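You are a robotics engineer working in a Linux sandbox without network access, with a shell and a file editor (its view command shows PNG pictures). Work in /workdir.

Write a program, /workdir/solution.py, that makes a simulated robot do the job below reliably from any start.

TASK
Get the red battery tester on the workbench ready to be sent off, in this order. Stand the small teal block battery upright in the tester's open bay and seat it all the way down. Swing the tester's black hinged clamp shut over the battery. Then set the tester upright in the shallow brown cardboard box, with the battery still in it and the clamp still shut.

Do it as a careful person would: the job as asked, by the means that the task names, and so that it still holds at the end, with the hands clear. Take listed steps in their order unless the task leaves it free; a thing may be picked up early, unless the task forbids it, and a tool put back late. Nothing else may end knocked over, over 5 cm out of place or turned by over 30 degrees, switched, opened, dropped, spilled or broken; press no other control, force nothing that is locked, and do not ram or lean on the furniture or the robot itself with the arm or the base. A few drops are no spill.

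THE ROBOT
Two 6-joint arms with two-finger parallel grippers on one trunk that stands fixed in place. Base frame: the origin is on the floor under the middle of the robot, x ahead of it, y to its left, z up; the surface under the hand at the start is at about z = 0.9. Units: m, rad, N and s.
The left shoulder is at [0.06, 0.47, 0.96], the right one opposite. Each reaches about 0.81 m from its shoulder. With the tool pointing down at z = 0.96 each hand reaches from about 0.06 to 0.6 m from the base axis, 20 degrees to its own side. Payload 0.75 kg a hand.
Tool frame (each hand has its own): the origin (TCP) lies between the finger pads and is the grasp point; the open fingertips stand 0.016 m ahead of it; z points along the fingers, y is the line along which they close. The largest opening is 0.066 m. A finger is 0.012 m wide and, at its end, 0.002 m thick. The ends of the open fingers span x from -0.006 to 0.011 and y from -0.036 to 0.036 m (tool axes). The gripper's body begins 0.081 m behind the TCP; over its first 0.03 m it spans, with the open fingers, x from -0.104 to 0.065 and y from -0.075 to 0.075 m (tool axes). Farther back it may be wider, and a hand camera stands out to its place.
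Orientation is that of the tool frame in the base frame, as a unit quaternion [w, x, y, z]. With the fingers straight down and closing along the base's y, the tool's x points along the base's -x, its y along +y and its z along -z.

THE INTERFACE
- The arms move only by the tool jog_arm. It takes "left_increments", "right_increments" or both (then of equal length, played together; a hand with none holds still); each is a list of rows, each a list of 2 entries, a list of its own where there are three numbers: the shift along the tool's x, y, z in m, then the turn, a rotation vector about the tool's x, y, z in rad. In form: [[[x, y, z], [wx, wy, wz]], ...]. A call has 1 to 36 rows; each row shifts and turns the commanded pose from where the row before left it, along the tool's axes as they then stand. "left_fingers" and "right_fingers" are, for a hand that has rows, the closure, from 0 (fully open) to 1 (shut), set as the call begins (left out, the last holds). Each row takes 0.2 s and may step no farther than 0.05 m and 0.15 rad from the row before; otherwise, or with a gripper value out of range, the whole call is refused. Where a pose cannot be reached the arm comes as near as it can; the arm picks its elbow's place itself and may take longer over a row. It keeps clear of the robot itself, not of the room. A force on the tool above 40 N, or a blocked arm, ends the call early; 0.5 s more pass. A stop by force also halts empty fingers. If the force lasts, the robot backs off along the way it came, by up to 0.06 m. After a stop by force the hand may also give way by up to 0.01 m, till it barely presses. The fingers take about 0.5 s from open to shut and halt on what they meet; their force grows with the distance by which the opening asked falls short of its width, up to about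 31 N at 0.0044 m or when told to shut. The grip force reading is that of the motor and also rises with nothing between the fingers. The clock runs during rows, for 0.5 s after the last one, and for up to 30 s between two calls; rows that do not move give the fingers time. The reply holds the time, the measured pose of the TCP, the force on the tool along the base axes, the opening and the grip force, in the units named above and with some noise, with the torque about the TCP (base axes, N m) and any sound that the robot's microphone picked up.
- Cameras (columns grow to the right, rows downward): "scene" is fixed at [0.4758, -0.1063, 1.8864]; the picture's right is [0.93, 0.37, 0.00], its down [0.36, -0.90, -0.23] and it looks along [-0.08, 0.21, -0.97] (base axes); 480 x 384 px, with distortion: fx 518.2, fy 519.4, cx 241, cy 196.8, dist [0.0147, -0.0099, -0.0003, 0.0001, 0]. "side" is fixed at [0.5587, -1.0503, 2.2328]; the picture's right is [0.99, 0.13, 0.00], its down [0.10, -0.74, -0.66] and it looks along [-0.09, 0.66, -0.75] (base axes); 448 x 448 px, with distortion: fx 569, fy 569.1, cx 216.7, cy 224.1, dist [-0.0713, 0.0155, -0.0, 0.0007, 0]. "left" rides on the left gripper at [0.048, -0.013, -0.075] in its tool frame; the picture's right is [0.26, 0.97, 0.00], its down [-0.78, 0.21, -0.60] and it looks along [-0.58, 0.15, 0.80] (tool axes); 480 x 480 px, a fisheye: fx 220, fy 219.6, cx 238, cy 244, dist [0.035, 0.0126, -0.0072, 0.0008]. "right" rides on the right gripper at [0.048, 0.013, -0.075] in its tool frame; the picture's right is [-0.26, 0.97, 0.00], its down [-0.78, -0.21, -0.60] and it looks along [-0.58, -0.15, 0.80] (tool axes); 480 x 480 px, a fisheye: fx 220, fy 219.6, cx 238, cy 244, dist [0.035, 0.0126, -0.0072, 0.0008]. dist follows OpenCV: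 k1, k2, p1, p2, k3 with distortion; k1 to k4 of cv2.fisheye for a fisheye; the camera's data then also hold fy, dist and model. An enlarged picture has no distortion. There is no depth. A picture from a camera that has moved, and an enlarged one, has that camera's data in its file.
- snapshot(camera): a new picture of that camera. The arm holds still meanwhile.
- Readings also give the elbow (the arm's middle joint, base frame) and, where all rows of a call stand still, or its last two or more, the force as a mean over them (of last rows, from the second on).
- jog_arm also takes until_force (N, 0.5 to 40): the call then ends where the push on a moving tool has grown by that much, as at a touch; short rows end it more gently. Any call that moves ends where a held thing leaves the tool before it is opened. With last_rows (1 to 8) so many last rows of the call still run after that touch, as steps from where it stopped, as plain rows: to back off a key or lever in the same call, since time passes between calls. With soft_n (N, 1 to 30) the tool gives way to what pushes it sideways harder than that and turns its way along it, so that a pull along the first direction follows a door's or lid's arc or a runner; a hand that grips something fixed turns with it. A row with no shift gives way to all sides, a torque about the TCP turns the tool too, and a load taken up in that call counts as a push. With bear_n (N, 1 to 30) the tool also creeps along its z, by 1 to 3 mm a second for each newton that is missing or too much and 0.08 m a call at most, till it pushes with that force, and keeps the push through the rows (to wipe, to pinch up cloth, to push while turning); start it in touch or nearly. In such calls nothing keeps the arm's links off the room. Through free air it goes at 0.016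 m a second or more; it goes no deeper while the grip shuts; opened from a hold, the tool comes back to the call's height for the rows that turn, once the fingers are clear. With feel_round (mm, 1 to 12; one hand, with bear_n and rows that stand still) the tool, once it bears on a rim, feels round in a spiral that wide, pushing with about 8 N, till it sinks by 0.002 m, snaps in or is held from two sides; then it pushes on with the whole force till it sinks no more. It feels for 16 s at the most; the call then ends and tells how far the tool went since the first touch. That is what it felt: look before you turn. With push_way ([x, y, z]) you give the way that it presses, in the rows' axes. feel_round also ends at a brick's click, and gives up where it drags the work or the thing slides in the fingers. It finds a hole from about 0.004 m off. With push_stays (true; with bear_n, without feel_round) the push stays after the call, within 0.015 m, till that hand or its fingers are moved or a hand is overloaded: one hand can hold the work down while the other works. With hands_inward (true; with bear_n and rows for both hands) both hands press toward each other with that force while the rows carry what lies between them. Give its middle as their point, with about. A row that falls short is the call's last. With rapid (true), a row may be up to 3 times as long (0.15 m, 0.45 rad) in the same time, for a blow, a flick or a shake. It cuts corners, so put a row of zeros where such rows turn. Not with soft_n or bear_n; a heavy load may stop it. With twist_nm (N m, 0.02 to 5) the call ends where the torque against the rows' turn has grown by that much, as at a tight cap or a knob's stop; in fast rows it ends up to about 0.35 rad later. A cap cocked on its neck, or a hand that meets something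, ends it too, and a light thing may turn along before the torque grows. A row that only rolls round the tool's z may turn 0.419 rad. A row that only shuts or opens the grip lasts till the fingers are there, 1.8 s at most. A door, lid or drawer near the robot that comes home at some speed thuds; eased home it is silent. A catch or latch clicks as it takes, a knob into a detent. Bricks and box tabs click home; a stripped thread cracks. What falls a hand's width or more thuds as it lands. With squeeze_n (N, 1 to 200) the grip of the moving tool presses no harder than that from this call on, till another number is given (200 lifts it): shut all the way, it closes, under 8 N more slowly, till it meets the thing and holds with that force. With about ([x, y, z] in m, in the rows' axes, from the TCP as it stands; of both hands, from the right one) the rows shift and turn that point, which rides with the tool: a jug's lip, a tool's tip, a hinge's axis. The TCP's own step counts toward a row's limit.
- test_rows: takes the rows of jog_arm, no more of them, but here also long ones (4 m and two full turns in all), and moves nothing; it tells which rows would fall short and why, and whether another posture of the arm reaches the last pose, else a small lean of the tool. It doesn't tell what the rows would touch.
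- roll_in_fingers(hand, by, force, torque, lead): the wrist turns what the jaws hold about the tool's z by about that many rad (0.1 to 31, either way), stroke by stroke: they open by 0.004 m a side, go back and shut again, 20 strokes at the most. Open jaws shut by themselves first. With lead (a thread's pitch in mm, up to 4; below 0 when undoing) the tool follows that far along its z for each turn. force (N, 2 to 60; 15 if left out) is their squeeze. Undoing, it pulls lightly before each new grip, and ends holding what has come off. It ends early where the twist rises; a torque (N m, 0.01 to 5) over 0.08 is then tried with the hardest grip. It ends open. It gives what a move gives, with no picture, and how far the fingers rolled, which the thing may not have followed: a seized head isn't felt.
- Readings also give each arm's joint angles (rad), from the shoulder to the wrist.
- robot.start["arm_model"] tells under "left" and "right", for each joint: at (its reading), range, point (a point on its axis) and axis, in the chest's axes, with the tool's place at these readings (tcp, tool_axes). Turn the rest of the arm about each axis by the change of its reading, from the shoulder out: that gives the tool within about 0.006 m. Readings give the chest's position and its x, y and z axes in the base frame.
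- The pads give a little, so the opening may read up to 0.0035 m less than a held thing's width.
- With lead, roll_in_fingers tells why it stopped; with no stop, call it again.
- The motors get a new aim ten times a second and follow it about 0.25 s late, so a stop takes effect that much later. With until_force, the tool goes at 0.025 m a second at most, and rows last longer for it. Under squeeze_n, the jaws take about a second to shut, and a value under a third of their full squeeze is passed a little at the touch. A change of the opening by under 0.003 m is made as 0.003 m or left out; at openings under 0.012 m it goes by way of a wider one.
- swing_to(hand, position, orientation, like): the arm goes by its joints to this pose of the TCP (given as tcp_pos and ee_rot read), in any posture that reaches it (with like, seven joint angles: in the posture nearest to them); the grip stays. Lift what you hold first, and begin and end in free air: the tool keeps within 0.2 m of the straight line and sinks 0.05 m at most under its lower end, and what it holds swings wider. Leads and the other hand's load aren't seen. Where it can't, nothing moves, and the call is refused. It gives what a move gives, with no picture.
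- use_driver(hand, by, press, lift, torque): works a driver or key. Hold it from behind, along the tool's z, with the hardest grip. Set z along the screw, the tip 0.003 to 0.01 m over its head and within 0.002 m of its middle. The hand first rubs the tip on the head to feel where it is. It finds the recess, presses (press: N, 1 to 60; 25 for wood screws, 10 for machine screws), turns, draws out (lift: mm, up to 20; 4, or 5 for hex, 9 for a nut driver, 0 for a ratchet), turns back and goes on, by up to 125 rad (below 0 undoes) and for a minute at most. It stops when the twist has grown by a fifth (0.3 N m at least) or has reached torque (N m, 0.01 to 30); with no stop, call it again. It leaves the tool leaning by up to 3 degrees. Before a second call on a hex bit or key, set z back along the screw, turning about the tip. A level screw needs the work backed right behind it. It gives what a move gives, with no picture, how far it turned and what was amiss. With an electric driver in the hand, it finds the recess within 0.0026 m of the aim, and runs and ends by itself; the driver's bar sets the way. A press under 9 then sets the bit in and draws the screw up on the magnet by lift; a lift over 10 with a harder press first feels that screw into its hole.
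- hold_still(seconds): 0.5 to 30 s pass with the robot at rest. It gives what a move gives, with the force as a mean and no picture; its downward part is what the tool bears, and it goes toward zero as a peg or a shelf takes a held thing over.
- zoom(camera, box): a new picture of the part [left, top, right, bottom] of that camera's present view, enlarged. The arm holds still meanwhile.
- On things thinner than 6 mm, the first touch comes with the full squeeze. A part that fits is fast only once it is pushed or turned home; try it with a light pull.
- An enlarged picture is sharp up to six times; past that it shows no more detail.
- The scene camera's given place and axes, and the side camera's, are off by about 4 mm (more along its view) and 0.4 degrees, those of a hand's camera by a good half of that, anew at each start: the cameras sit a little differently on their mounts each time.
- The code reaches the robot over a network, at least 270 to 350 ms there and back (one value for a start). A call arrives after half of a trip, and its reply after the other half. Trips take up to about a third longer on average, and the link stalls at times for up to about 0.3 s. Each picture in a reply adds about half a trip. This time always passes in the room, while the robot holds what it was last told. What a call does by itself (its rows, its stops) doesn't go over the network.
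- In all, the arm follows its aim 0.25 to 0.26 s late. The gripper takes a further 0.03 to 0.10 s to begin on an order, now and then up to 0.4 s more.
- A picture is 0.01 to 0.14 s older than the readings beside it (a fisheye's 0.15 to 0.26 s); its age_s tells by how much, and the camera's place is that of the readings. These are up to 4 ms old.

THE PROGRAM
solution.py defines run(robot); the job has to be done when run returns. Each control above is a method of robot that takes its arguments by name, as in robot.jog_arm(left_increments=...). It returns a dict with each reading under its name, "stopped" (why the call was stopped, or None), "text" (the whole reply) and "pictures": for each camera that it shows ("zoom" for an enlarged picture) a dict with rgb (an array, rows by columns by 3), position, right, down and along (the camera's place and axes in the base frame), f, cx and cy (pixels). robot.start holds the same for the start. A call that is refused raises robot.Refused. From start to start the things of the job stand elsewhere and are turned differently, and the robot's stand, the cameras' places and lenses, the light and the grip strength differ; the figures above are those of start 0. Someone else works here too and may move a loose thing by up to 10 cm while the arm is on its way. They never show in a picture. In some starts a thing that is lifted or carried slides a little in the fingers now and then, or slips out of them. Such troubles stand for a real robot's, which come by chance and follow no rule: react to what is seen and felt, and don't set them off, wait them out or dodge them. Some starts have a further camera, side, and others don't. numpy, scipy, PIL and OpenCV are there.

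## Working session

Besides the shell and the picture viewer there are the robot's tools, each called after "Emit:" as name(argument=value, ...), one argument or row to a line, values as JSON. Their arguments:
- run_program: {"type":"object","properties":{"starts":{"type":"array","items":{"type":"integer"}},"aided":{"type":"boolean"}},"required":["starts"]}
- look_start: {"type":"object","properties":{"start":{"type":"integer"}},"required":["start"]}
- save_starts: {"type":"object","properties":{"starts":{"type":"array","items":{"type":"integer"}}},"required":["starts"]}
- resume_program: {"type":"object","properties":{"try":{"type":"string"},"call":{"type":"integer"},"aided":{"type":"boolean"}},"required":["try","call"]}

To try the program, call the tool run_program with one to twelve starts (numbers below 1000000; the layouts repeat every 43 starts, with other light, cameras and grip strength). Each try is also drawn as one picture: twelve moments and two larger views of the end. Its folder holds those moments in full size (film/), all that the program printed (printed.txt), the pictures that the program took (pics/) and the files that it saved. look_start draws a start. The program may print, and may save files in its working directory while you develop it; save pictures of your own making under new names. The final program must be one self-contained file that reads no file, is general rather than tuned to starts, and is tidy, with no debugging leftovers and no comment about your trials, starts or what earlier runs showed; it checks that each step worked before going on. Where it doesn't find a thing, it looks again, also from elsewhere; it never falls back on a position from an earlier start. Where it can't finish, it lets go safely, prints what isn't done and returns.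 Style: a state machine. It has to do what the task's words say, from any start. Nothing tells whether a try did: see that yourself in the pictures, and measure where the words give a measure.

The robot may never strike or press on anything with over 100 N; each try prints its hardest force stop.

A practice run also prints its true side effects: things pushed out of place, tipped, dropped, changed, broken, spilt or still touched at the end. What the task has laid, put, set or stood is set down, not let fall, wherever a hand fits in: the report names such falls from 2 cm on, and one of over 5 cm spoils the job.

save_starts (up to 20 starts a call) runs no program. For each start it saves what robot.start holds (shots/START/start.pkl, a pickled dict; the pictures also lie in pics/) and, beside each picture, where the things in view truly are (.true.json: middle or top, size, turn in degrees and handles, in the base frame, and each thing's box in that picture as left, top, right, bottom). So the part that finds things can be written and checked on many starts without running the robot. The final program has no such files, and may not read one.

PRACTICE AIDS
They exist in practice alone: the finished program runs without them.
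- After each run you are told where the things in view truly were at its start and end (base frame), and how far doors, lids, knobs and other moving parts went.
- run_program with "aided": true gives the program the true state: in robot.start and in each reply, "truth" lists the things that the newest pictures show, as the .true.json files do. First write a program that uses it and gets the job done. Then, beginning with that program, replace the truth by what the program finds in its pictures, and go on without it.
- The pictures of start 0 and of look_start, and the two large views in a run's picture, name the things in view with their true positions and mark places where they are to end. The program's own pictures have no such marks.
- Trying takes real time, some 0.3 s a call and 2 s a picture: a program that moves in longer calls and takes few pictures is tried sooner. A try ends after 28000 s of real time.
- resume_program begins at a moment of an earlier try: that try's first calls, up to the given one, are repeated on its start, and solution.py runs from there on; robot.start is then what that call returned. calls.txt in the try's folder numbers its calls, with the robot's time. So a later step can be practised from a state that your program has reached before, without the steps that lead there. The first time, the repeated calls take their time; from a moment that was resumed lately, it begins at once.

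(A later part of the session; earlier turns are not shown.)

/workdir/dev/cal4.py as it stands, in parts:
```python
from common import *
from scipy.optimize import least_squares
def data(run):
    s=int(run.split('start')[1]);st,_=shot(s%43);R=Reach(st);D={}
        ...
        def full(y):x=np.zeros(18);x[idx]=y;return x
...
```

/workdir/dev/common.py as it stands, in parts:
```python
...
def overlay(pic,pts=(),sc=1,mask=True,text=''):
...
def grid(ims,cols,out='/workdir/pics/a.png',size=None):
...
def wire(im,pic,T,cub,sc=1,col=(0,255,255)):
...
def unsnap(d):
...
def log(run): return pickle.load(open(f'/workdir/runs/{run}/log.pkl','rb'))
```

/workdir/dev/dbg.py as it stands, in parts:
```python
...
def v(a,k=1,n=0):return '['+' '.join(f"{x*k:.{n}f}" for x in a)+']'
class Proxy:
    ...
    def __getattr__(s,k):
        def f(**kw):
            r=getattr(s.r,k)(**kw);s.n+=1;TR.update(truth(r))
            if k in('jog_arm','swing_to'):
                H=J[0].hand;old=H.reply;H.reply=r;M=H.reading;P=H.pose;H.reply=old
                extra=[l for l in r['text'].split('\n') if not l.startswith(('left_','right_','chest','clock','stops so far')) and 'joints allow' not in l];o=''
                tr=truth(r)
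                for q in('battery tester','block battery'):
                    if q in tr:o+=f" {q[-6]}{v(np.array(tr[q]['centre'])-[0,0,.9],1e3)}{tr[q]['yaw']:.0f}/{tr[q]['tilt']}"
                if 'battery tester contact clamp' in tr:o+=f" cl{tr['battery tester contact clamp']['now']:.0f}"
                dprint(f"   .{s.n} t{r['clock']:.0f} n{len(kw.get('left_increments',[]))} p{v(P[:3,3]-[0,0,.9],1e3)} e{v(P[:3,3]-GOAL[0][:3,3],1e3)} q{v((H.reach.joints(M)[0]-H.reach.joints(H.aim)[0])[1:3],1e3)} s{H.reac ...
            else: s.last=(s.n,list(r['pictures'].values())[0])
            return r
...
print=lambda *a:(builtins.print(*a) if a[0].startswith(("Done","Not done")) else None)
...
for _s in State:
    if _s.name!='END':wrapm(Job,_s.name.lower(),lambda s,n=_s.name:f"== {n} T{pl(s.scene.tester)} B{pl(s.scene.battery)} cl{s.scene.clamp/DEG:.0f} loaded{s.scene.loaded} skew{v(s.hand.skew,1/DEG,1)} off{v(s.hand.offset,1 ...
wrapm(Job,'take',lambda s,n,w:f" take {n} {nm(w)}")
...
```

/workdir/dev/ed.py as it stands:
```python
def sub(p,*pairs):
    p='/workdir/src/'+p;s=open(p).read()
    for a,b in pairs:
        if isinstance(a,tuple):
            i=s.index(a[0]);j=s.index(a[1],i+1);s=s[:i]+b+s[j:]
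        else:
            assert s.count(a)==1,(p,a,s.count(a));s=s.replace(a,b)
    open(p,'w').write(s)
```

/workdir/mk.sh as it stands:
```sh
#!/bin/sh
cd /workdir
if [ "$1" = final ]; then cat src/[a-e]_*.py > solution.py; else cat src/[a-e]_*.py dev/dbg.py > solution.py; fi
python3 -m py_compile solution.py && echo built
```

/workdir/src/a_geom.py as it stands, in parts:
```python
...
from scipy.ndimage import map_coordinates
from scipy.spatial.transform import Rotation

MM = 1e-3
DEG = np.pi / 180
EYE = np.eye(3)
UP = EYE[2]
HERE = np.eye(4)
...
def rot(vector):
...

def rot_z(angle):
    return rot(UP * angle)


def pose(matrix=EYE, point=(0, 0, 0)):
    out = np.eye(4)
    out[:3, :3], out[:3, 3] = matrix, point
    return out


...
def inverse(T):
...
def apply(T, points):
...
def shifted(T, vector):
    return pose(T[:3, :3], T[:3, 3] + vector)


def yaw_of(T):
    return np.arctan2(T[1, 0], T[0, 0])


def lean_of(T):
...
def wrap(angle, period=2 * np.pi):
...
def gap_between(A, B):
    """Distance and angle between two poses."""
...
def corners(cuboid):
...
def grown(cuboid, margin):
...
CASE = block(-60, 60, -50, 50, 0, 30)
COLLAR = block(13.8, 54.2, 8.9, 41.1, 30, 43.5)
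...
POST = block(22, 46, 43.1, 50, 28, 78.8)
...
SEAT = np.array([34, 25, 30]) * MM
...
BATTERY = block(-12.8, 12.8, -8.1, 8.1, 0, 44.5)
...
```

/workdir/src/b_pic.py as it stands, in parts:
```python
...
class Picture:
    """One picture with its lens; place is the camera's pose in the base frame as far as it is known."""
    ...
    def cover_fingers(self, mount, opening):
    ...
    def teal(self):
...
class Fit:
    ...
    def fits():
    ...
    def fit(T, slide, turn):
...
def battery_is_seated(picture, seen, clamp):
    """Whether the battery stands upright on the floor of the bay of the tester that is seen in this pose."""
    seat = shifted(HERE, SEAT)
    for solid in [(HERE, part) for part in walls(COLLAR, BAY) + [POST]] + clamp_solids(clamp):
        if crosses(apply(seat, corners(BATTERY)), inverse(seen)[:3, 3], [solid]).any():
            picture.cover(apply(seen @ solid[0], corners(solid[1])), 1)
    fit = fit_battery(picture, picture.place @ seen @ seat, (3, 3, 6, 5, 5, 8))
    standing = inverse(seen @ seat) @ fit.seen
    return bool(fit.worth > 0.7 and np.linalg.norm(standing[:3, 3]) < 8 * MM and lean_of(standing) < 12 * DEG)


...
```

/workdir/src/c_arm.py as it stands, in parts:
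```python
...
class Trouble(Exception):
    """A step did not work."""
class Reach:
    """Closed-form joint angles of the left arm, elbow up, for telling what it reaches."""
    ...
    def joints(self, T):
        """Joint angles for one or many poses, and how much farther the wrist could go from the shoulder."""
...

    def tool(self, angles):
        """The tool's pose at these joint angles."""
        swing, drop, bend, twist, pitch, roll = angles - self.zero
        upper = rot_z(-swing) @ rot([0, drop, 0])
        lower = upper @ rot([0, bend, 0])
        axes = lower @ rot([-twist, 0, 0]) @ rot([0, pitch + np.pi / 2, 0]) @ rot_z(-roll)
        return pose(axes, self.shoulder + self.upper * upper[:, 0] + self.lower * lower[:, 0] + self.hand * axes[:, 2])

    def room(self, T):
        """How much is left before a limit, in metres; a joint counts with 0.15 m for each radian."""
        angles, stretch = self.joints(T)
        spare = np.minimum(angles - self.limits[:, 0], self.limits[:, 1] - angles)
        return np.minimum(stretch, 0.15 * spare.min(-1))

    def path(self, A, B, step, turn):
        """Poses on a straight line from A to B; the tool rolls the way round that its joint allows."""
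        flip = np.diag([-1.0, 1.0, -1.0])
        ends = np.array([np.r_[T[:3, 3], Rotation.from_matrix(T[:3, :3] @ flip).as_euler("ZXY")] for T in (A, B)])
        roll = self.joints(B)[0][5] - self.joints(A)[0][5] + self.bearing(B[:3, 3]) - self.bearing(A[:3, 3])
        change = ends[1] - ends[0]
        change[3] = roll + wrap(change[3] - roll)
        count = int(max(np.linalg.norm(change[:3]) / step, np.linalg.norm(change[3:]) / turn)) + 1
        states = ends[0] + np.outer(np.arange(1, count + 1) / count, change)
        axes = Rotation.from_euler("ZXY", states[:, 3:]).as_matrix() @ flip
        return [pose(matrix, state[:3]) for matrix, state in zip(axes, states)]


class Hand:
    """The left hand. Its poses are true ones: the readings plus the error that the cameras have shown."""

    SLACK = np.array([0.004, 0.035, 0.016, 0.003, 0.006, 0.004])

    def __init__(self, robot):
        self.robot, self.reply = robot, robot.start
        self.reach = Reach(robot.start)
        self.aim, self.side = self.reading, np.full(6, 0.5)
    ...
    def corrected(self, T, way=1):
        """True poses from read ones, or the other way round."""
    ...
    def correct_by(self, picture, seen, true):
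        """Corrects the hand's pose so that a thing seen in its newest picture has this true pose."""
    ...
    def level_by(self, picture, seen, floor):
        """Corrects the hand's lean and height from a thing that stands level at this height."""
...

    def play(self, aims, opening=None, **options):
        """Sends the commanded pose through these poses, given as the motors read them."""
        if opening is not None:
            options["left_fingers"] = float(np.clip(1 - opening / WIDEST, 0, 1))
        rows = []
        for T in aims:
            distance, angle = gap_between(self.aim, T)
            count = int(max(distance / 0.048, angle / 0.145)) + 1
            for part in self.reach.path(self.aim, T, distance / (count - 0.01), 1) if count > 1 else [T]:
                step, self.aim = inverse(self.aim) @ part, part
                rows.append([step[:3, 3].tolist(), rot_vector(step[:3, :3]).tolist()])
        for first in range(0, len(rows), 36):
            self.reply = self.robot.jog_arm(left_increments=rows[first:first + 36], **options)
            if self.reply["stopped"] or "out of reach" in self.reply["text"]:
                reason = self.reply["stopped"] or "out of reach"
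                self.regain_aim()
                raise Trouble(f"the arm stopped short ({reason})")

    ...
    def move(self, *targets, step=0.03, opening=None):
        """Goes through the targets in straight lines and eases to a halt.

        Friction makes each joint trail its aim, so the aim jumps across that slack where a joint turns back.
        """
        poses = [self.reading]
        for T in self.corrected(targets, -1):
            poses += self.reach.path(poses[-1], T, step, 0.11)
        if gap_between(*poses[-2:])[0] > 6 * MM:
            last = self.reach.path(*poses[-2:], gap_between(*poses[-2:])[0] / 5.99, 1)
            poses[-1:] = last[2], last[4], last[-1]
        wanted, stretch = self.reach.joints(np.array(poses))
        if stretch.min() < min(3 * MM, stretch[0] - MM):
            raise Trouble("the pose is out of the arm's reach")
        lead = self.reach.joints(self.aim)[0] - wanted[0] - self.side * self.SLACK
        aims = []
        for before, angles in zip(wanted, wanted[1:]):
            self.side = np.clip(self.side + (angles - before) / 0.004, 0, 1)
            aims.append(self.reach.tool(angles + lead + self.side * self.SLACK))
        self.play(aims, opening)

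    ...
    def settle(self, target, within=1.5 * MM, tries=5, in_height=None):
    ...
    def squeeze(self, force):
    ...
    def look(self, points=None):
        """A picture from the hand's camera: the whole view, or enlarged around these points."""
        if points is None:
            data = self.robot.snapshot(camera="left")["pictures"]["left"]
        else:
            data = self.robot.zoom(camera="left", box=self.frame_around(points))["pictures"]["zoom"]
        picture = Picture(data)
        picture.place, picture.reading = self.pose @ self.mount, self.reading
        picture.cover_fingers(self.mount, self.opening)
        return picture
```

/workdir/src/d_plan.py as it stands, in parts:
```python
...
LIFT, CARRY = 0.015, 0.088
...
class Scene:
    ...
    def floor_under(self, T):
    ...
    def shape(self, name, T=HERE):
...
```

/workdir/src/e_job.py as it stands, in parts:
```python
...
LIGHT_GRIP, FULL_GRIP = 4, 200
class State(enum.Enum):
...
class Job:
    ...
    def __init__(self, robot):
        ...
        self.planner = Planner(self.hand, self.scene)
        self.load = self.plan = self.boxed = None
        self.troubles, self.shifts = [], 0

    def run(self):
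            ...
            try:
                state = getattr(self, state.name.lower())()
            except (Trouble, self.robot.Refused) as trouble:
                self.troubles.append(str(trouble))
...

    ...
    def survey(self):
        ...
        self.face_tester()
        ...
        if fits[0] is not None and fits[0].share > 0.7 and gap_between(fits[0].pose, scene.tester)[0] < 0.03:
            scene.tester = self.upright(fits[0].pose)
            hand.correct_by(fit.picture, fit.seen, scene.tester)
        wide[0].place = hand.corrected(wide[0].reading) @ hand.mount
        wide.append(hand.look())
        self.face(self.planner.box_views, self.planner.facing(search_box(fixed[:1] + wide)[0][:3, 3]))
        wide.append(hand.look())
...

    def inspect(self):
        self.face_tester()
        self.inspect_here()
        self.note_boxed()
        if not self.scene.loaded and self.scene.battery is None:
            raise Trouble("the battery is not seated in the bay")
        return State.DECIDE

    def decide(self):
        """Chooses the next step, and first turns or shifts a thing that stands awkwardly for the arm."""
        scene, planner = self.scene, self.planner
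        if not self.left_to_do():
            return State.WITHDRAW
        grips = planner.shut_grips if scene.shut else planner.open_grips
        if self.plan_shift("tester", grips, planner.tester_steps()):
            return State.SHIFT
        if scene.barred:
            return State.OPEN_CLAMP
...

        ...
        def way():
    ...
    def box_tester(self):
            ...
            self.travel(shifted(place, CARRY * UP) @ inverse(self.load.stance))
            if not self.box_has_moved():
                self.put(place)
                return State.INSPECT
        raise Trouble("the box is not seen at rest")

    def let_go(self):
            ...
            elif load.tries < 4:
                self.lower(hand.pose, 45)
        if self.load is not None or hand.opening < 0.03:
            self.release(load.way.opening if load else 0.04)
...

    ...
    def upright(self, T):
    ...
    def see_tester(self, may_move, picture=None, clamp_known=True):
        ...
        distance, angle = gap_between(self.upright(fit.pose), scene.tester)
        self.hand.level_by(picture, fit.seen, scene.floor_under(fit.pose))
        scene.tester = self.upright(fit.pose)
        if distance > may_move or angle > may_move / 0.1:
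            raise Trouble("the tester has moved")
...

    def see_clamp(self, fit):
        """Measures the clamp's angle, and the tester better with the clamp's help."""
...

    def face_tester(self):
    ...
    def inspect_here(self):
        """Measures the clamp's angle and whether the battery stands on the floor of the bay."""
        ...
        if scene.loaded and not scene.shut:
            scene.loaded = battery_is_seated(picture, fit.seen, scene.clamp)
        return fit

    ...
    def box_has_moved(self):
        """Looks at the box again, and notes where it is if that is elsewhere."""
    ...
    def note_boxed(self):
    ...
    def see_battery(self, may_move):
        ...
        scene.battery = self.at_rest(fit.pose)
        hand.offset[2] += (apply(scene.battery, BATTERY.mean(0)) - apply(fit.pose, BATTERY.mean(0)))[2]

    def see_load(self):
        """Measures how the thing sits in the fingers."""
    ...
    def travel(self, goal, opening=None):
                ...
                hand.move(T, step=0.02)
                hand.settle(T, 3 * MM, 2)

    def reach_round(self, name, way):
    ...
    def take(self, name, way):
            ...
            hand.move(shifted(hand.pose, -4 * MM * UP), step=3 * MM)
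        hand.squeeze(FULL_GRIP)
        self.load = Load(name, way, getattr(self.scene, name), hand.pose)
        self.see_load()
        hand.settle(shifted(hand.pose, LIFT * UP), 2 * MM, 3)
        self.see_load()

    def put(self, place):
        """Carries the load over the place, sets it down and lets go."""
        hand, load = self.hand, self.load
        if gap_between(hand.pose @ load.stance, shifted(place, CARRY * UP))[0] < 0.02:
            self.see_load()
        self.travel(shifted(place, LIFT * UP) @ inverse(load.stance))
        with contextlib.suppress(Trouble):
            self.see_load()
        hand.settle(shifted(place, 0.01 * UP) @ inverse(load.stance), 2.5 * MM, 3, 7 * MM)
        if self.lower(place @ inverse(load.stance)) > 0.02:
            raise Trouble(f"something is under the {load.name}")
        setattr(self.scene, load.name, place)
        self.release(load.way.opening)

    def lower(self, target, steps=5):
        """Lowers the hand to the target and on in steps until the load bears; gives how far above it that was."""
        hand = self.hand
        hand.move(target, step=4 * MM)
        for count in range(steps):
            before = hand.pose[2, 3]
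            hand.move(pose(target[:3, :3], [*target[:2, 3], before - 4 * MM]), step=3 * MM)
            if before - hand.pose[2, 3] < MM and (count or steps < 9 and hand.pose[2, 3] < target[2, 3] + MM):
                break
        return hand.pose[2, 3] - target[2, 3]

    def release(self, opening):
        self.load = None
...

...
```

```bash
cd /workdir && cat > /tmp/e.py <<'E'
import sys;sys.path.insert(0,'/workdir/dev')
from ed import sub
sub('a_geom.py',
("from scipy.spatial.transform","from scipy.optimize import least_squares\nfrom scipy.spatial.transform"),
("""def rot_z(angle):
    return rot(UP * angle)
""","""def rot_about(axis, angle):
    return rot(np.multiply.outer(angle, EYE[axis]))


def rot_z(angle):
    return rot_about(2, angle)
"""),
("""    out = np.eye(4)
    out[:3, :3], out[:3, 3] = matrix, point
""","""    out = np.tile(HERE, np.shape(matrix)[:-2] + (1, 1))
    out[..., :3, :3], out[..., :3, 3] = matrix, point
"""),
("return pose(T[:3, :3], T[:3, 3] + vector)","return pose(T[..., :3, :3], T[..., :3, 3] + vector)"),
("return np.arctan2(T[1, 0], T[0, 0])","return np.arctan2(T[..., 1, 0], T[..., 0, 0])"))
sub('c_arm.py',
(("    def tool(self, angles):","    def path(self"),'''    def tool(self, angles):
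        """The tool's pose at one or many sets of joint angles."""
        swing, drop, bend, twist, pitch, roll = (angles - self.zero).T
        upper = rot_z(-swing) @ rot_about(1, drop)
        lower = upper @ rot_about(1, bend)
        axes = lower @ rot_about(0, -twist) @ rot_about(1, pitch + np.pi / 2) @ rot_z(-roll)
        return pose(axes, self.shoulder + self.upper * upper[..., 0] + self.lower * lower[..., 0]
                    + self.hand * axes[..., 2])

    def stretch(self, angles):
        bend, a, b = np.maximum(angles[..., 2] - self.zero[2], 0), self.upper, self.lower
        return a + b - np.sqrt(a ** 2 + b ** 2 + 2 * a * b * np.cos(bend))

'''),
(("class Hand:","    def play(self"),'''class Calibration:
    """Estimates by how much the joints read wrong, from all that the hand's camera has shown of the tester.

    The tester stands level at a known height, and in the same place throughout each of its stays. Two further
    unknowns shift the arm's frame onto that of the scene camera. What is left over at the newest sighting is
    kept as a small lean and rise.
    """

    SPREAD = np.r_[np.array([1.5, 1.5, 2, 3, 4, 4]) * DEG, 8 * MM, 8 * MM]
    NOISE = np.array([3.5 * MM, 3.5 * MM, 0.6 * DEG, 2 * MM, 0.7 * DEG, 0.7 * DEG])

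    def __init__(self, reach):
        self.reach, self.errors = reach, np.zeros(8)
        self.lean, self.rise = EYE, 0.0
        self.stays, self.anchors = [[]], {}

    def modelled(self, angles, errors):
        return shifted(self.reach.tool(angles + errors[:6]), [*errors[6:], 0])

    def true_pose(self, reading):
        T = self.modelled(self.reach.joints(reading)[0], self.errors)
        return pose(self.lean @ T[:3, :3], T[:3, 3] + self.rise * UP)

    def read_angles(self, T):
        """What the joints read at one or many true poses, and how much farther the arm could then stretch."""
        angles, stretch = self.reach.joints(pose(self.lean.T @ T[..., :3, :3],
                                                 T[..., :3, 3] - [*self.errors[6:], self.rise]))
        angles = angles - self.errors[:6]
        return angles, np.where(stretch > 0, self.reach.stretch(angles), stretch)

    def misses(self, errors):
        misses = [errors / self.SPREAD]
        for index, stay in enumerate(self.stays):
            if stay:
                angles, in_hand, floors = map(np.array, zip(*stay))
                T = self.modelled(angles, errors) @ in_hand
                first = self.anchors.get(index, T[0])
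                spots = np.c_[T[:, :2, 3] - first[:2, 3], wrap(yaw_of(T) - yaw_of(first))]
                spots -= spots.mean(0) * (index not in self.anchors)
                misses.append((np.c_[spots, T[:, 2, 3] - floors, T[:, :2, 2]] / self.NOISE).ravel())
        return np.concatenate(misses)

    def begin_stay(self):
        self.stays.append([])

    def note(self, reading, in_hand, floor, anchor=None):
        """Takes in the tester's pose in the tool's frame, and perhaps the pose that the scene camera gives it."""
        angles, stay = self.reach.joints(reading)[0], self.stays[-1]
        if stay and abs(stay[-1][0] - angles).max() < 0.1:
            stay.pop()
        stay.append((angles, in_hand, floor))
        if anchor is not None:
            self.anchors[len(self.stays) - 1] = anchor
        self.errors = least_squares(self.misses, self.errors, x_scale=self.SPREAD, loss="soft_l1", f_scale=1.5).x
        tool = self.modelled(angles, self.errors)
        self.lean = rot(np.cross(tool[:3, :3] @ in_hand[:3, 2], UP))
        self.rise = floor - tool[2, 3] - (self.lean @ tool[:3, :3] @ in_hand[:3, 3])[2]


class Hand:
    """The left hand. Its poses are true ones: the readings with the errors that its camera has shown."""

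    SLACK = np.array([0.004, 0.035, 0.016, 0.003, 0.006, 0.004])

    def __init__(self, robot):
        self.robot, self.reply = robot, robot.start
        self.reach = Reach(robot.start)
        self.calibration = Calibration(self.reach)
        self.aim, self.side = self.reading, np.full(6, 0.5)
        self.lens = Picture(robot.start["pictures"]["left"])
        self.mount = inverse(self.reading) @ self.lens.place

    @property
    def reading(self):
        w, x, y, z = self.reply["left_ee_rot"]
        return pose(Rotation.from_quat([x, y, z, w]).as_matrix(), self.reply["left_tcp_pos"])

    @property
    def pose(self):
        return self.calibration.true_pose(self.reading)

    @property
    def opening(self):
        return self.reply["left_opening"]

    def room(self, T):
        """How much is left before a limit, in metres; a joint counts with 0.15 m for each radian."""
        angles, stretch = self.calibration.read_angles(T)
        spare = np.minimum(angles - self.reach.limits[:, 0], self.reach.limits[:, 1] - angles)
        return np.minimum(stretch, 0.15 * spare.min(-1))

    def update_place(self, picture):
        """Gives a picture of the hand's camera its place as it is now known."""
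        picture.place = self.calibration.true_pose(picture.reading) @ self.mount
        return picture

'''),
("""        poses = [self.reading]
        for T in self.corrected(targets, -1):
            poses += self.reach.path(poses[-1], T, step, 0.11)
""","""        poses = [self.pose]
        for T in targets:
            poses += self.reach.path(poses[-1], T, step, 0.11)
"""),
("wanted, stretch = self.reach.joints(np.array(poses))","wanted, stretch = self.calibration.read_angles(np.array(poses))"),
("""        picture.place, picture.reading = self.pose @ self.mount, self.reading
        picture.cover_fingers(self.mount, self.opening)
        return picture""","""        picture.reading = self.reading
        picture.cover_fingers(self.mount, self.opening)
        return self.update_place(picture)"""))
E
python3 /tmp/e.py; cat > dev/cal5.py <<'E'
from common import *
from cal4 import data
for run in sys.argv[1:]:
    R,D=data(run);C=Calibration(R);last=None;E=[];t0=time.time();Z=[]
    for M,P,T in D:
        X=inverse(P)@T;seen=C.true_pose(M)@X
        same=last is not None and gap_between(T,last[0])[0]<.004 and gap_between(T,last[0])[1]<.03
        if not same:C.begin_stay()
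        C.note(M,X,T[2,3],None if last else shifted(T,[.006,-.005,0]));now=C.true_pose(M)@X
        if last and gap_between(M,last[2])[0]>.06:
            E.append(f"{gap_between(seen,last[1])[0]*1e3:.0f}" if same else '-');Z.append(f"{(seen[2,3]-T[2,3])*1e3:.0f}/{lean_of(seen)/DEG:.0f}/{np.linalg.norm(now[:2,3]-T[:2,3]-[.006,-.005])*1e3:.0f}")
        last=T,now,M
    print(run,np.round(C.errors[:6]/DEG,1),f"{(time.time()-t0)/len(D):.2f}s\n jump",*E,'\n z/lean/abs',*Z)
E
cd dev; python3 cal5.py 019_start1 020_start1 020_start9 019_start10 019_start11
```

```text
019_start1 [ 0.1 -0.9  0.7  0.3  3.5 -4.4] 0.01s
 jump 10 2 - 1 1 3 5 5 3 4 11 3 
 z/lean/abs -4/1/3 -2/0/1 0/0/1 0/0/1 -1/0/1 1/2/11 -2/2/1 3/1/1 -3/1/2 3/3/15 8/3/3 -1/0/0
020_start1 [ 0.  -0.4 -0.1  0.2  4.  -4.3] 0.01s
 jump 12 6 - - 8 1 2 12 9 4 3 4 9 9 3 8 4 1 11 10 3 10 8 1 7 3 2 - 
 z/lean/abs -2/2/3 2/1/1 -0/1/3 2/0/4 -1/0/3 -1/0/3 2/0/4 3/1/8 -2/1/3 -2/0/3 1/0/2 -2/0/3 6/1/11 -3/1/2 -1/1/3 5/2/7 -3/1/2 -1/0/2 8/1/10 -3/1/3 -2/1/2 6/1/11 -5/2/2 -1/1/2 3/2/8 -1/2/2 -1/0/2 -0/1/3
020_start9 [ 1.4  0.8 -0.9 -3.8 -1.8  1.1] 0.01s
 jump 9 - 1 2 - 1 1 1 - 5 3 - 5 2 3 - 
 z/lean/abs -0/1/4 0/0/3 -0/0/6 -0/0/6 -1/0/4 -0/0/4 1/0/3 -0/0/3 2/2/5 4/2/4 -0/1/1 3/1/4 -2/0/4 -0/0/4 2/1/2 0/1/3
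019_start10 [ 0.5 -0.6  0.6 -1.1 -1.9 -0.9] 0.01s
 jump 13 1 2 5 4 2 6 7 7 4 2 - 
 z/lean/abs -5/1/4 0/1/2 0/1/1 3/1/7 -1/1/1 1/3/11 3/3/2 5/1/8 -2/1/2 -1/0/1 0/0/2 1/1/3
019_start11 [-0.8  0.  -0.2  1.8 -1.3  0. ] 0.01s
 jump 11 1 1 5 1 2 3 5 2 - 
 z/lean/abs -10/1/4 1/0/3 -1/0/2 -1/1/3 1/0/2 1/1/1 -1/2/7 4/2/2 1/1/0 -2/1/2
```

```bash
cd /workdir && cat > /tmp/e.py <<'E'
import sys;sys.path.insert(0,'/workdir/dev')
from ed import sub
sub('e_job.py',
("""            scene.tester = self.upright(fits[0].pose)
            hand.correct_by(fit.picture, fit.seen, scene.tester)
        wide[0].place = hand.corrected(wide[0].reading) @ hand.mount
        wide.append(hand.look())
""","""            self.note_tester(fit, fits[0].pose)
        wide = [hand.update_place(wide[0]), hand.look()]
"""),
("""        self.hand.level_by(picture, fit.seen, scene.floor_under(fit.pose))
        scene.tester = self.upright(fit.pose)
""","""        if distance > 0.022 or angle > 6 * DEG:
            self.hand.calibration.begin_stay()
        self.note_tester(fit)
"""),
("""    def see_clamp(self, fit):""","""    def note_tester(self, fit, anchor=None):
        hand = self.hand
        hand.calibration.note(hand.reading, hand.mount @ fit.seen, self.scene.floor_under(fit.pose), anchor)
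        hand.update_place(fit.picture)
        self.scene.tester = self.upright(fit.pose)

    def see_clamp(self, fit):"""),
("hand.offset[2] +=","hand.calibration.rise +="),
("""            if not self.box_has_moved():
""","""            if not self.box_has_moved():
                self.see_load()
"""),
("""                self.lower(hand.pose, 45)
""","""                self.lower(below @ inverse(load.stance))
"""),
("""                hand.settle(T, 3 * MM, 2)
""","""                hand.settle(shifted(T, max(hand.pose[2, 3] - T[2, 3], 0) * UP), 3 * MM, 2)
"""),
(("    def put(self, place):","    def release("),'''    def put(self, place):
        """Carries the load over the place, sets it down and lets go."""
        load = self.load
        self.travel(shifted(place, LIFT * UP) @ inverse(load.stance))
        with contextlib.suppress(Trouble):
            self.see_load()
        if self.lower(place @ inverse(load.stance)) > 0.025:
            raise Trouble(f"something is under the {load.name}")
        setattr(self.scene, load.name, place)
        self.release(load.way.opening)

    def lower(self, target):
        """Lowers the hand towards the target in steps until the load bears; gives how far above it that was."""
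        hand, stalls = self.hand, 0
        while True:
            before = hand.pose
            height = before[2, 3] - target[2, 3]
            if stalls > (height > 2 * MM) or height < -0.025:
                return height
            axes = target if height > 8 * MM and not stalls else before
            hand.move(pose(axes[:3, :3], [*target[:2, 3], before[2, 3] - 4 * MM]), step=3 * MM)
            stalls = stalls + 1 if before[2, 3] - hand.pose[2, 3] < MM else 0

'''),
("""        hand.squeeze(FULL_GRIP)
""","""        hand.squeeze(FULL_GRIP)
        if name == "tester":
            hand.calibration.begin_stay()
"""))
s=open('/workdir/dev/dbg.py').read()
s=s.replace("skew{v(s.hand.skew,1/DEG,1)} off{v(s.hand.offset,1e3)}","dq{v(s.hand.calibration.errors[:6],1/DEG)} off{v([*s.hand.calibration.errors[6:],s.hand.calibration.rise],1e3)}")
s=s.replace("q{v((H.reach.joints(M)[0]-H.reach.joints(H.aim)[0])[1:3],1e3)}","q{v((H.reach.joints(M)[0]-H.reach.joints(H.aim)[0])[1:3],1e3)}{abs(H.reach.joints(M)[0]-H.reach.joints(H.aim)[0])[3:].max()*1e3:.0f}")
open('/workdir/dev/dbg.py','w').write(s)
E
python3 /tmp/e.py && ./mk.sh && grep -n "corrected\|skew\|\.offset\|reach.room" src/*.py; cat > dev/v17.py <<'E'
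from common import *
ims=[]
for a in sys.argv[1:]:
    run,ns=a.split(':');L=log(run)
    for n in map(int,ns.split(',')):
        d=[d for k,d in L if k=='fit_battery' and d['p']['n']==n][-1];p=unsnap(d['p']);p.rgb=255*(p.rgb/255)**.7
        im=overlay(p,text=a);wire(im,p,d['seen'],BATTERY);ims+=[im,(p.teal[...,None]*np.ones(3)*255).astype(np.uint8)]
grid(ims,4,size=390)
E
cd dev; python3 v17.py 020_start1:109; grep -h -B1 -A1 'fit_battery #' ../runs/0{19,20}*/dbg.txt | grep 'fit_battery' | cut -c1-40 | tr '\n' ';'
```

```text
built
src/b_pic.py:461:    askew = [fit_battery(picture, fit.pose, (15, 15, 15, 20, 20, 20)) for fit in fits[:4]]
src/b_pic.py:462:    return max(fits + askew, key=lambda fit: fit.worth - 0.04 * (fit in askew))
src/d_plan.py:142:    for side, skew, tilt in itertools.product((1, -1), np.arange(-40, 41, 20) * DEG, np.arange(15, 61, 15) * DEG):
src/d_plan.py:143:        axes = tool_axes(np.arctan2(np.sin(skew), side * np.cos(skew)), tilt)
src/d_plan.py:145:        lead = 4 * MM + 9 * MM * abs(np.tan(skew))
src/d_plan.py:150:                  (skew / (35 * DEG)) ** 2 + (tilt / (40 * DEG) - 1) ** 2 + (tilt > 50 * DEG))
src/e_job.py:37:        """Its pose between the pads once it stands; a tester that hangs askew turns back as it is set down."""
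   fit_battery #65 0.98 1.00 68 (559,146;   fit_battery #74 0.98 1.00 68 (559,146;   fit_battery #42 0.97 0.96 65 (518,116;   fit_battery #52 0.99 1.00 67 (516,114;   fit_battery #67 0.98 1.00 70 (519,116;   fit_battery #82 0.97 0.97 65 (518,120;   fit_battery #41 0.80 0.53 17 (561,153;   fit_battery #89 0.89 0.79 53 (565,145;   fit_battery #109 0.63 0.00 0 (380,204;   fit_battery #115 0.91 0.88 15 (380,20;   fit_battery #108 0.98 0.97 66 (605,11;   fit_battery #139 0.96 1.00 17 (435,15;   fit_battery #164 0.78 0.53 34 (450,17;
```

View /workdir/pics/a.png

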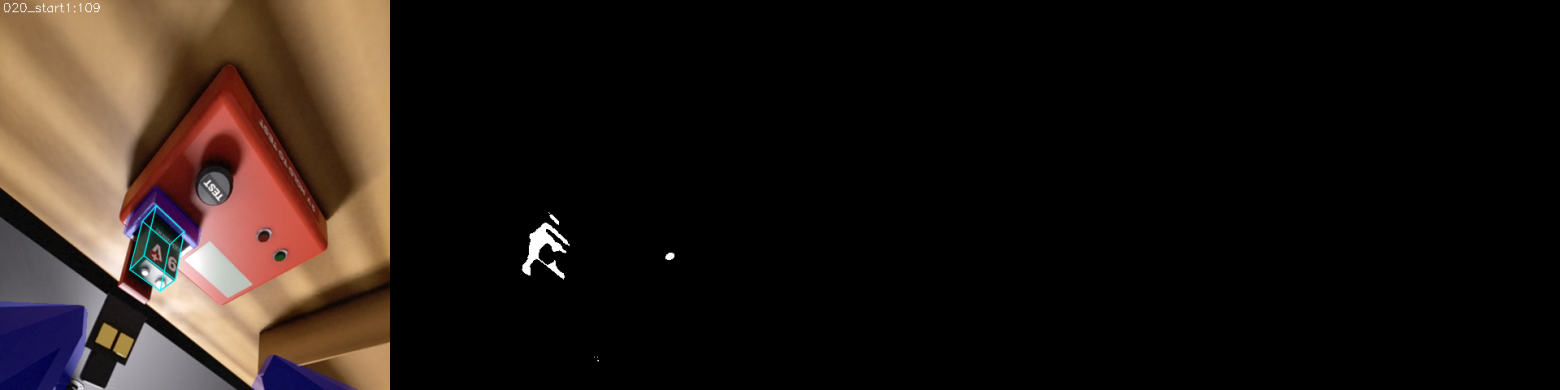

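```bash
cd /workdir && cat > /tmp/e.py <<'E'
import sys;sys.path.insert(0,'/workdir/dev')
from ed import sub
sub('b_pic.py',("fit.worth > 0.7 and np.linalg.norm(standing","fit.worth > 0.55 and np.linalg.norm(standing"))
sub('e_job.py',
("""            scene.loaded = battery_is_seated(picture, fit.seen, scene.clamp)
""","""            close = self.hand.look(apply(scene.tester, corners(grown(BATTERY, 12 * MM) + SEAT)))
            scene.loaded = battery_is_seated(close, fit.seen_in(close), scene.clamp)
""".replace("fit.seen_in(close)","inverse(close.place) @ scene.tester")),
(("    def inspect(self):","    def decide("),'''    def inspect(self):
        """Looks at the tester to check that the last step has had its effect."""
        scene = self.scene
        self.face_tester()
        self.inspect_here()
        self.note_boxed()
        if not scene.loaded and scene.battery is None:
            raise Trouble("the battery is not seated in the bay")
        if self.previous is State.OPEN_CLAMP and scene.barred:
            raise Trouble("the clamp has not opened")
        if self.previous is State.SHUT_CLAMP and not scene.shut:
            raise Trouble("the clamp has not shut")
        if self.previous is State.BOX_TESTER and not self.boxed:
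            raise Trouble("the tester is not in the box")
        return State.DECIDE

'''),
("self.load = self.plan = self.boxed = None","self.previous = self.load = self.plan = self.boxed = None"),
("""                state = getattr(self, state.name.lower())()
""","""                self.previous, state = state, getattr(self, state.name.lower())()
"""))
E
python3 /tmp/e.py && ./mk.sh
```

```text
built
```

Emit:
run_program(
  starts=[12],
  aided=true,
)

```text
start 12: the program ran to its end; ended at 240 s after 128 calls; force stops 0; side effects: none; picture: runs/021_start12/film.png
truly, at the start (base frame, m): block battery middle [0.447, 0.242, 0.924], turned 120.0 degrees; battery tester bay top [0.598, 0.19, 0.93], turned 53.0 degrees; battery tester contact clamp middle [0.574, 0.158, 1.016], turned to 115.0 degrees (shut 0.0, open 115.0); battery tester middle [0.64, 0.19, 0.939], turned 143.0 degrees; ornament box top [0.55, -0.05, 0.904], turned -180.0 degrees; empty can middle [0.45, -0.45, 0.961], turned -90.0 degrees; battery tester test button middle [0.626, 0.228, 0.938], slid to -0.0 (shut 0.0, open 0.004); pool water tester read button middle [0.587, 0.45, 0.943], slid to -0.0 (shut 0.0, open 0.004); ornament box middle [0.55, -0.05, 0.93], turned -180.0 degrees
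truly, at the end (base frame, m): block battery middle [0.481, -0.026, 0.958], turned 49.0 degrees; battery tester bay top [0.482, -0.026, 0.934], turned -41.0 degrees; battery tester contact clamp middle [0.486, -0.029, 0.988], turned to 1.1 degrees (shut 0.0, open 115.0); battery tester middle [0.479, -0.068, 0.943], turned 49.0 degrees; ornament box top [0.55, -0.05, 0.904], turned -180.0 degrees; empty can middle [0.45, -0.45, 0.961], turned -90.0 degrees; battery tester test button middle [0.518, -0.057, 0.942], slid to -0.0 (shut 0.0, open 0.004); ornament box middle [0.55, -0.05, 0.93], turned -180.0 degrees; pool water tester read button middle [0.587, 0.45, 0.943], slid to -0.0 (shut 0.0, open 0.004)
truly, parts that move: battery tester contact clamp turns from 0 (shut) to 115 (open) degrees: 115 at the start, 1.1 to 115 on the way, 1.1 at the end; battery tester test button slides from 0 (shut) to 4 (open) mm: -0 at the start, -0 to -0 on the way, -0 at the end; pool water tester read button slides from 0 (shut) to 4 (open) mm: -0 at the start, -0 to -0 on the way, -0 at the end; pool water tester light cap turns from 0 (shut) to 110 (open) degrees: -0 at the start, -0 to -0 on the way, -0 at the end; battery drawer slides from 0 (shut) to 400 (open) mm: 0 at the start, 0 to 0 on the way, 0 at the end; pool test drawer slides from 0 (shut) to 400 (open) mm: 0 at the start, 0 to 0 on the way, 0 at the end; date label printer power switch turns from 0 (shut) to 36 (open) degrees: -0 at the start, -0 to -0 on the way, -0 at the end; date label printer print button slides from 0 (shut) to 4 (open) mm: -0 at the start, -0 to -0 on the way, -0 at the end
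Done.
```

```bash
cd /workdir && python3 dev/sum.py 021 900; python3 dev/carry.py 021
```

```text
021_start12 survey shift h180t45 inspect shift h-90t40 takeB h90t15 seatB inspect shut_clamp h180t30 inspect takeT h-90t44P boxT inspect withdraw
021_start12 h180t45 F33 55:0/0 59:-1/1 56:-1/0 50:-1/0
021_start12 h-90t44P F32 124:19/23 122:20/23 108:19/23 56:13/16 53:11/13 51:9/9 50:6/8 47:5/5
```

```bash
cd /workdir && sed -n '/== TAKE_TESTER/,/== INSPECT/p' runs/021_start12/dbg.txt | cut -c1-112; cd dev; cat > v18.py <<'E'
from common import *
ims=[]
for a in sys.argv[1:]:
    run,ns=a.split(':');L=log(run)
    for n in map(int,ns.split(',')):
        d=[d for k,d in L if isinstance(d,dict) and 'p' in d and d['p']['n']==n][-1];p=unsnap(d['p']);p.rgb=255*(p.rgb/255)**.7
        im=overlay(p,text=f"{run} {n}",mask=False)
        if d.get('seen') is not None:
            for c in ([BATTERY] if any(k in('fit_held_battery','search_battery') and e and e['p']['n']==n for k,e in L) else [CASE,COLLAR,POST]):wire(im,p,d['seen'],c)
        ims.append(im)
grid(ims,3,size=480)
E
```

```text
== TAKE_TESTER T(542,283,0.0 y136 l0.0) BNone cl0 loadedTrue dq[-1 0 0 1 0 0] off[-3 -4 1]
 choose h-90t44P
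 take tester h-90t44P
   .100 t190 n17 p[456 238 96] e[-0 -4 -1] q[-6 3]2 s126 F15 op46/0 t[552 281 39]136/0 a[509 286 54]136/0 cl1  
   refit_tester #101 0.75 0.75 268 (544,277,-0.4 y136 l0.8)
   .102 t194 n5 p[472 250 75] e[-1 1 -1] q[-8 -7]5 s128 F7 op46/0 t[552 281 39]136/0 a[509 286 54]136/0 cl1  
   refit_tester #103 0.77 0.77 241 (545,276,0.1 y137 l0.1)
   .104 t198 n5 p[482 259 60] e[-1 -0 -0] q[-10 -5]10 s132 F7 op46/0 t[552 281 39]136/0 a[509 286 54]136/0 cl1  
   .105 t201 n8 p[482 260 59] e[-0 1 -1] q[-7 -4]8 s132 F7 op24/32 t[553 281 39]137/0 a[511 286 54]137/0 cl1  
   best_fit #106 0.81 0.81 167 (546,276,-0.2 y137 l0.2)
   tip in load [35.4 46.4 46.0] turn [0 0 0]
   .107 t203 n4 p[483 259 71] e[0 -1 -3] q[37 6]5 s126 F11 op24/33 t[552 280 46]137/6 a[511 285 63]137/6 cl1  
   best_fit #108 0.82 0.82 185 (541,271,6.7 y137 l6.2)
   tip in load [35.4 45.0 45.8] turn [6 -0 1]
== BOX_TESTER T(545,276,0.0 y137 l0.0) BNone cl0 loadedTrue dq[-1 -0 1 1 1 0] off[-3 -4 1]
   .109 t206 n7 p[482 259 163] e[-1 1 -0] q[35 9]9 s90 F10 op24/33 t[547 275 124]136/23 a[510 285 148]136/23 cl1
   .110 t210 n16 p[454 -4 162] e[0 1 -1] q[2 7]12 s65 F23 op24/33 t[474 -60 122]50/23 a[482 -23 146]50/23 cl1  
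   .111 t212 n3 p[453 -4 147] e[-0 0 -4] q[11 -1]8 s72 F7 op24/33 t[473 -61 108]49/23 a[481 -24 132]49/23 cl1  
   search_box (543,-48,0.0 y0 l0.0) 0.32
   best_fit #114 0.77 0.77 193 (456,-51,72.9 y50 l21.9)
   tip in load [35.5 43.6 47.4] turn [22 -1 0]
 put (472,-66,4.0 y50 l0.0)
   .115 t217 n6 p[456 -6 89] e[1 -1 9] q[-4 -14]17 s94 F7 op24/33 t[478 -66 56]50/16 a[484 -27 77]49/16 cl1  
   best_fit #116 0.81 0.81 190 (464,-60,18.5 y49 l15.0)
   tip in load [35.2 45.4 47.5] turn [16 0 -1]
 lower (453,-4,65.0 y140 l136.0)
   .117 t218 n2 p[455 -4 84] e[1 0 -1] q[21 -14]12 s96 F11 op24/33 t[477 -65 53]49/13 a[483 -25 73]49/13 cl1  
   .118 t220 n2 p[453 -4 80] e[-1 0 -0] q[3 -8]7 s99 F7 op24/33 t[476 -66 51]49/9 a[480 -25 70]49/9 cl1  
   .119 t221 n2 p[452 -5 76] e[-1 -0 1] q[-7 -6]8 s100 F6 op24/33 t[476 -66 50]49/8 a[480 -25 67]49/7 cl1  
   .120 t222 n2 p[453 -5 72] e[0 -1 -0] q[-4 -10]9 s100 F6 op24/33 t[478 -67 47]49/5 a[481 -26 64]49/5 cl1  
   .121 t224 n2 p[453 -5 68] e[-0 -0 -0] q[-3 -12]14 s101 F6 op24/33 t[477 -67 46]49/2 a[481 -25 61]49/2 cl1  
   .122 t225 n2 p[453 -4 64] e[-1 0 0] q[-5 -10]14 s103 F7 op24/33 t[478 -67 44]49/0 a[480 -25 58]49/0 cl1  
   .123 t226 n2 p[454 -5 64] e[0 -0 4] q[-11 -10]15 s104 F7 op24/33 t[478 -68 43]49/0 a[481 -26 58]49/0 cl1  
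   .124 t228 n4 p[454 -5 64] e[1 -0 4] q[-10 -10]9 s103 F8 op46/0 t[479 -68 43]49/0 a[481 -26 58]49/0 cl1  
   .125 t231 n8 p[428 18 105] e[1 1 -5] q[32 -7]9 s120 F17 op46/0 t[479 -68 43]49/0 a[481 -26 58]49/0 cl1  
== INSPECT T(472,-66,4.0 y50 l0.0) BNone cl0 loadedTrue dq[-1 -0 1 1 1 0] off[-3 -4 1]
```

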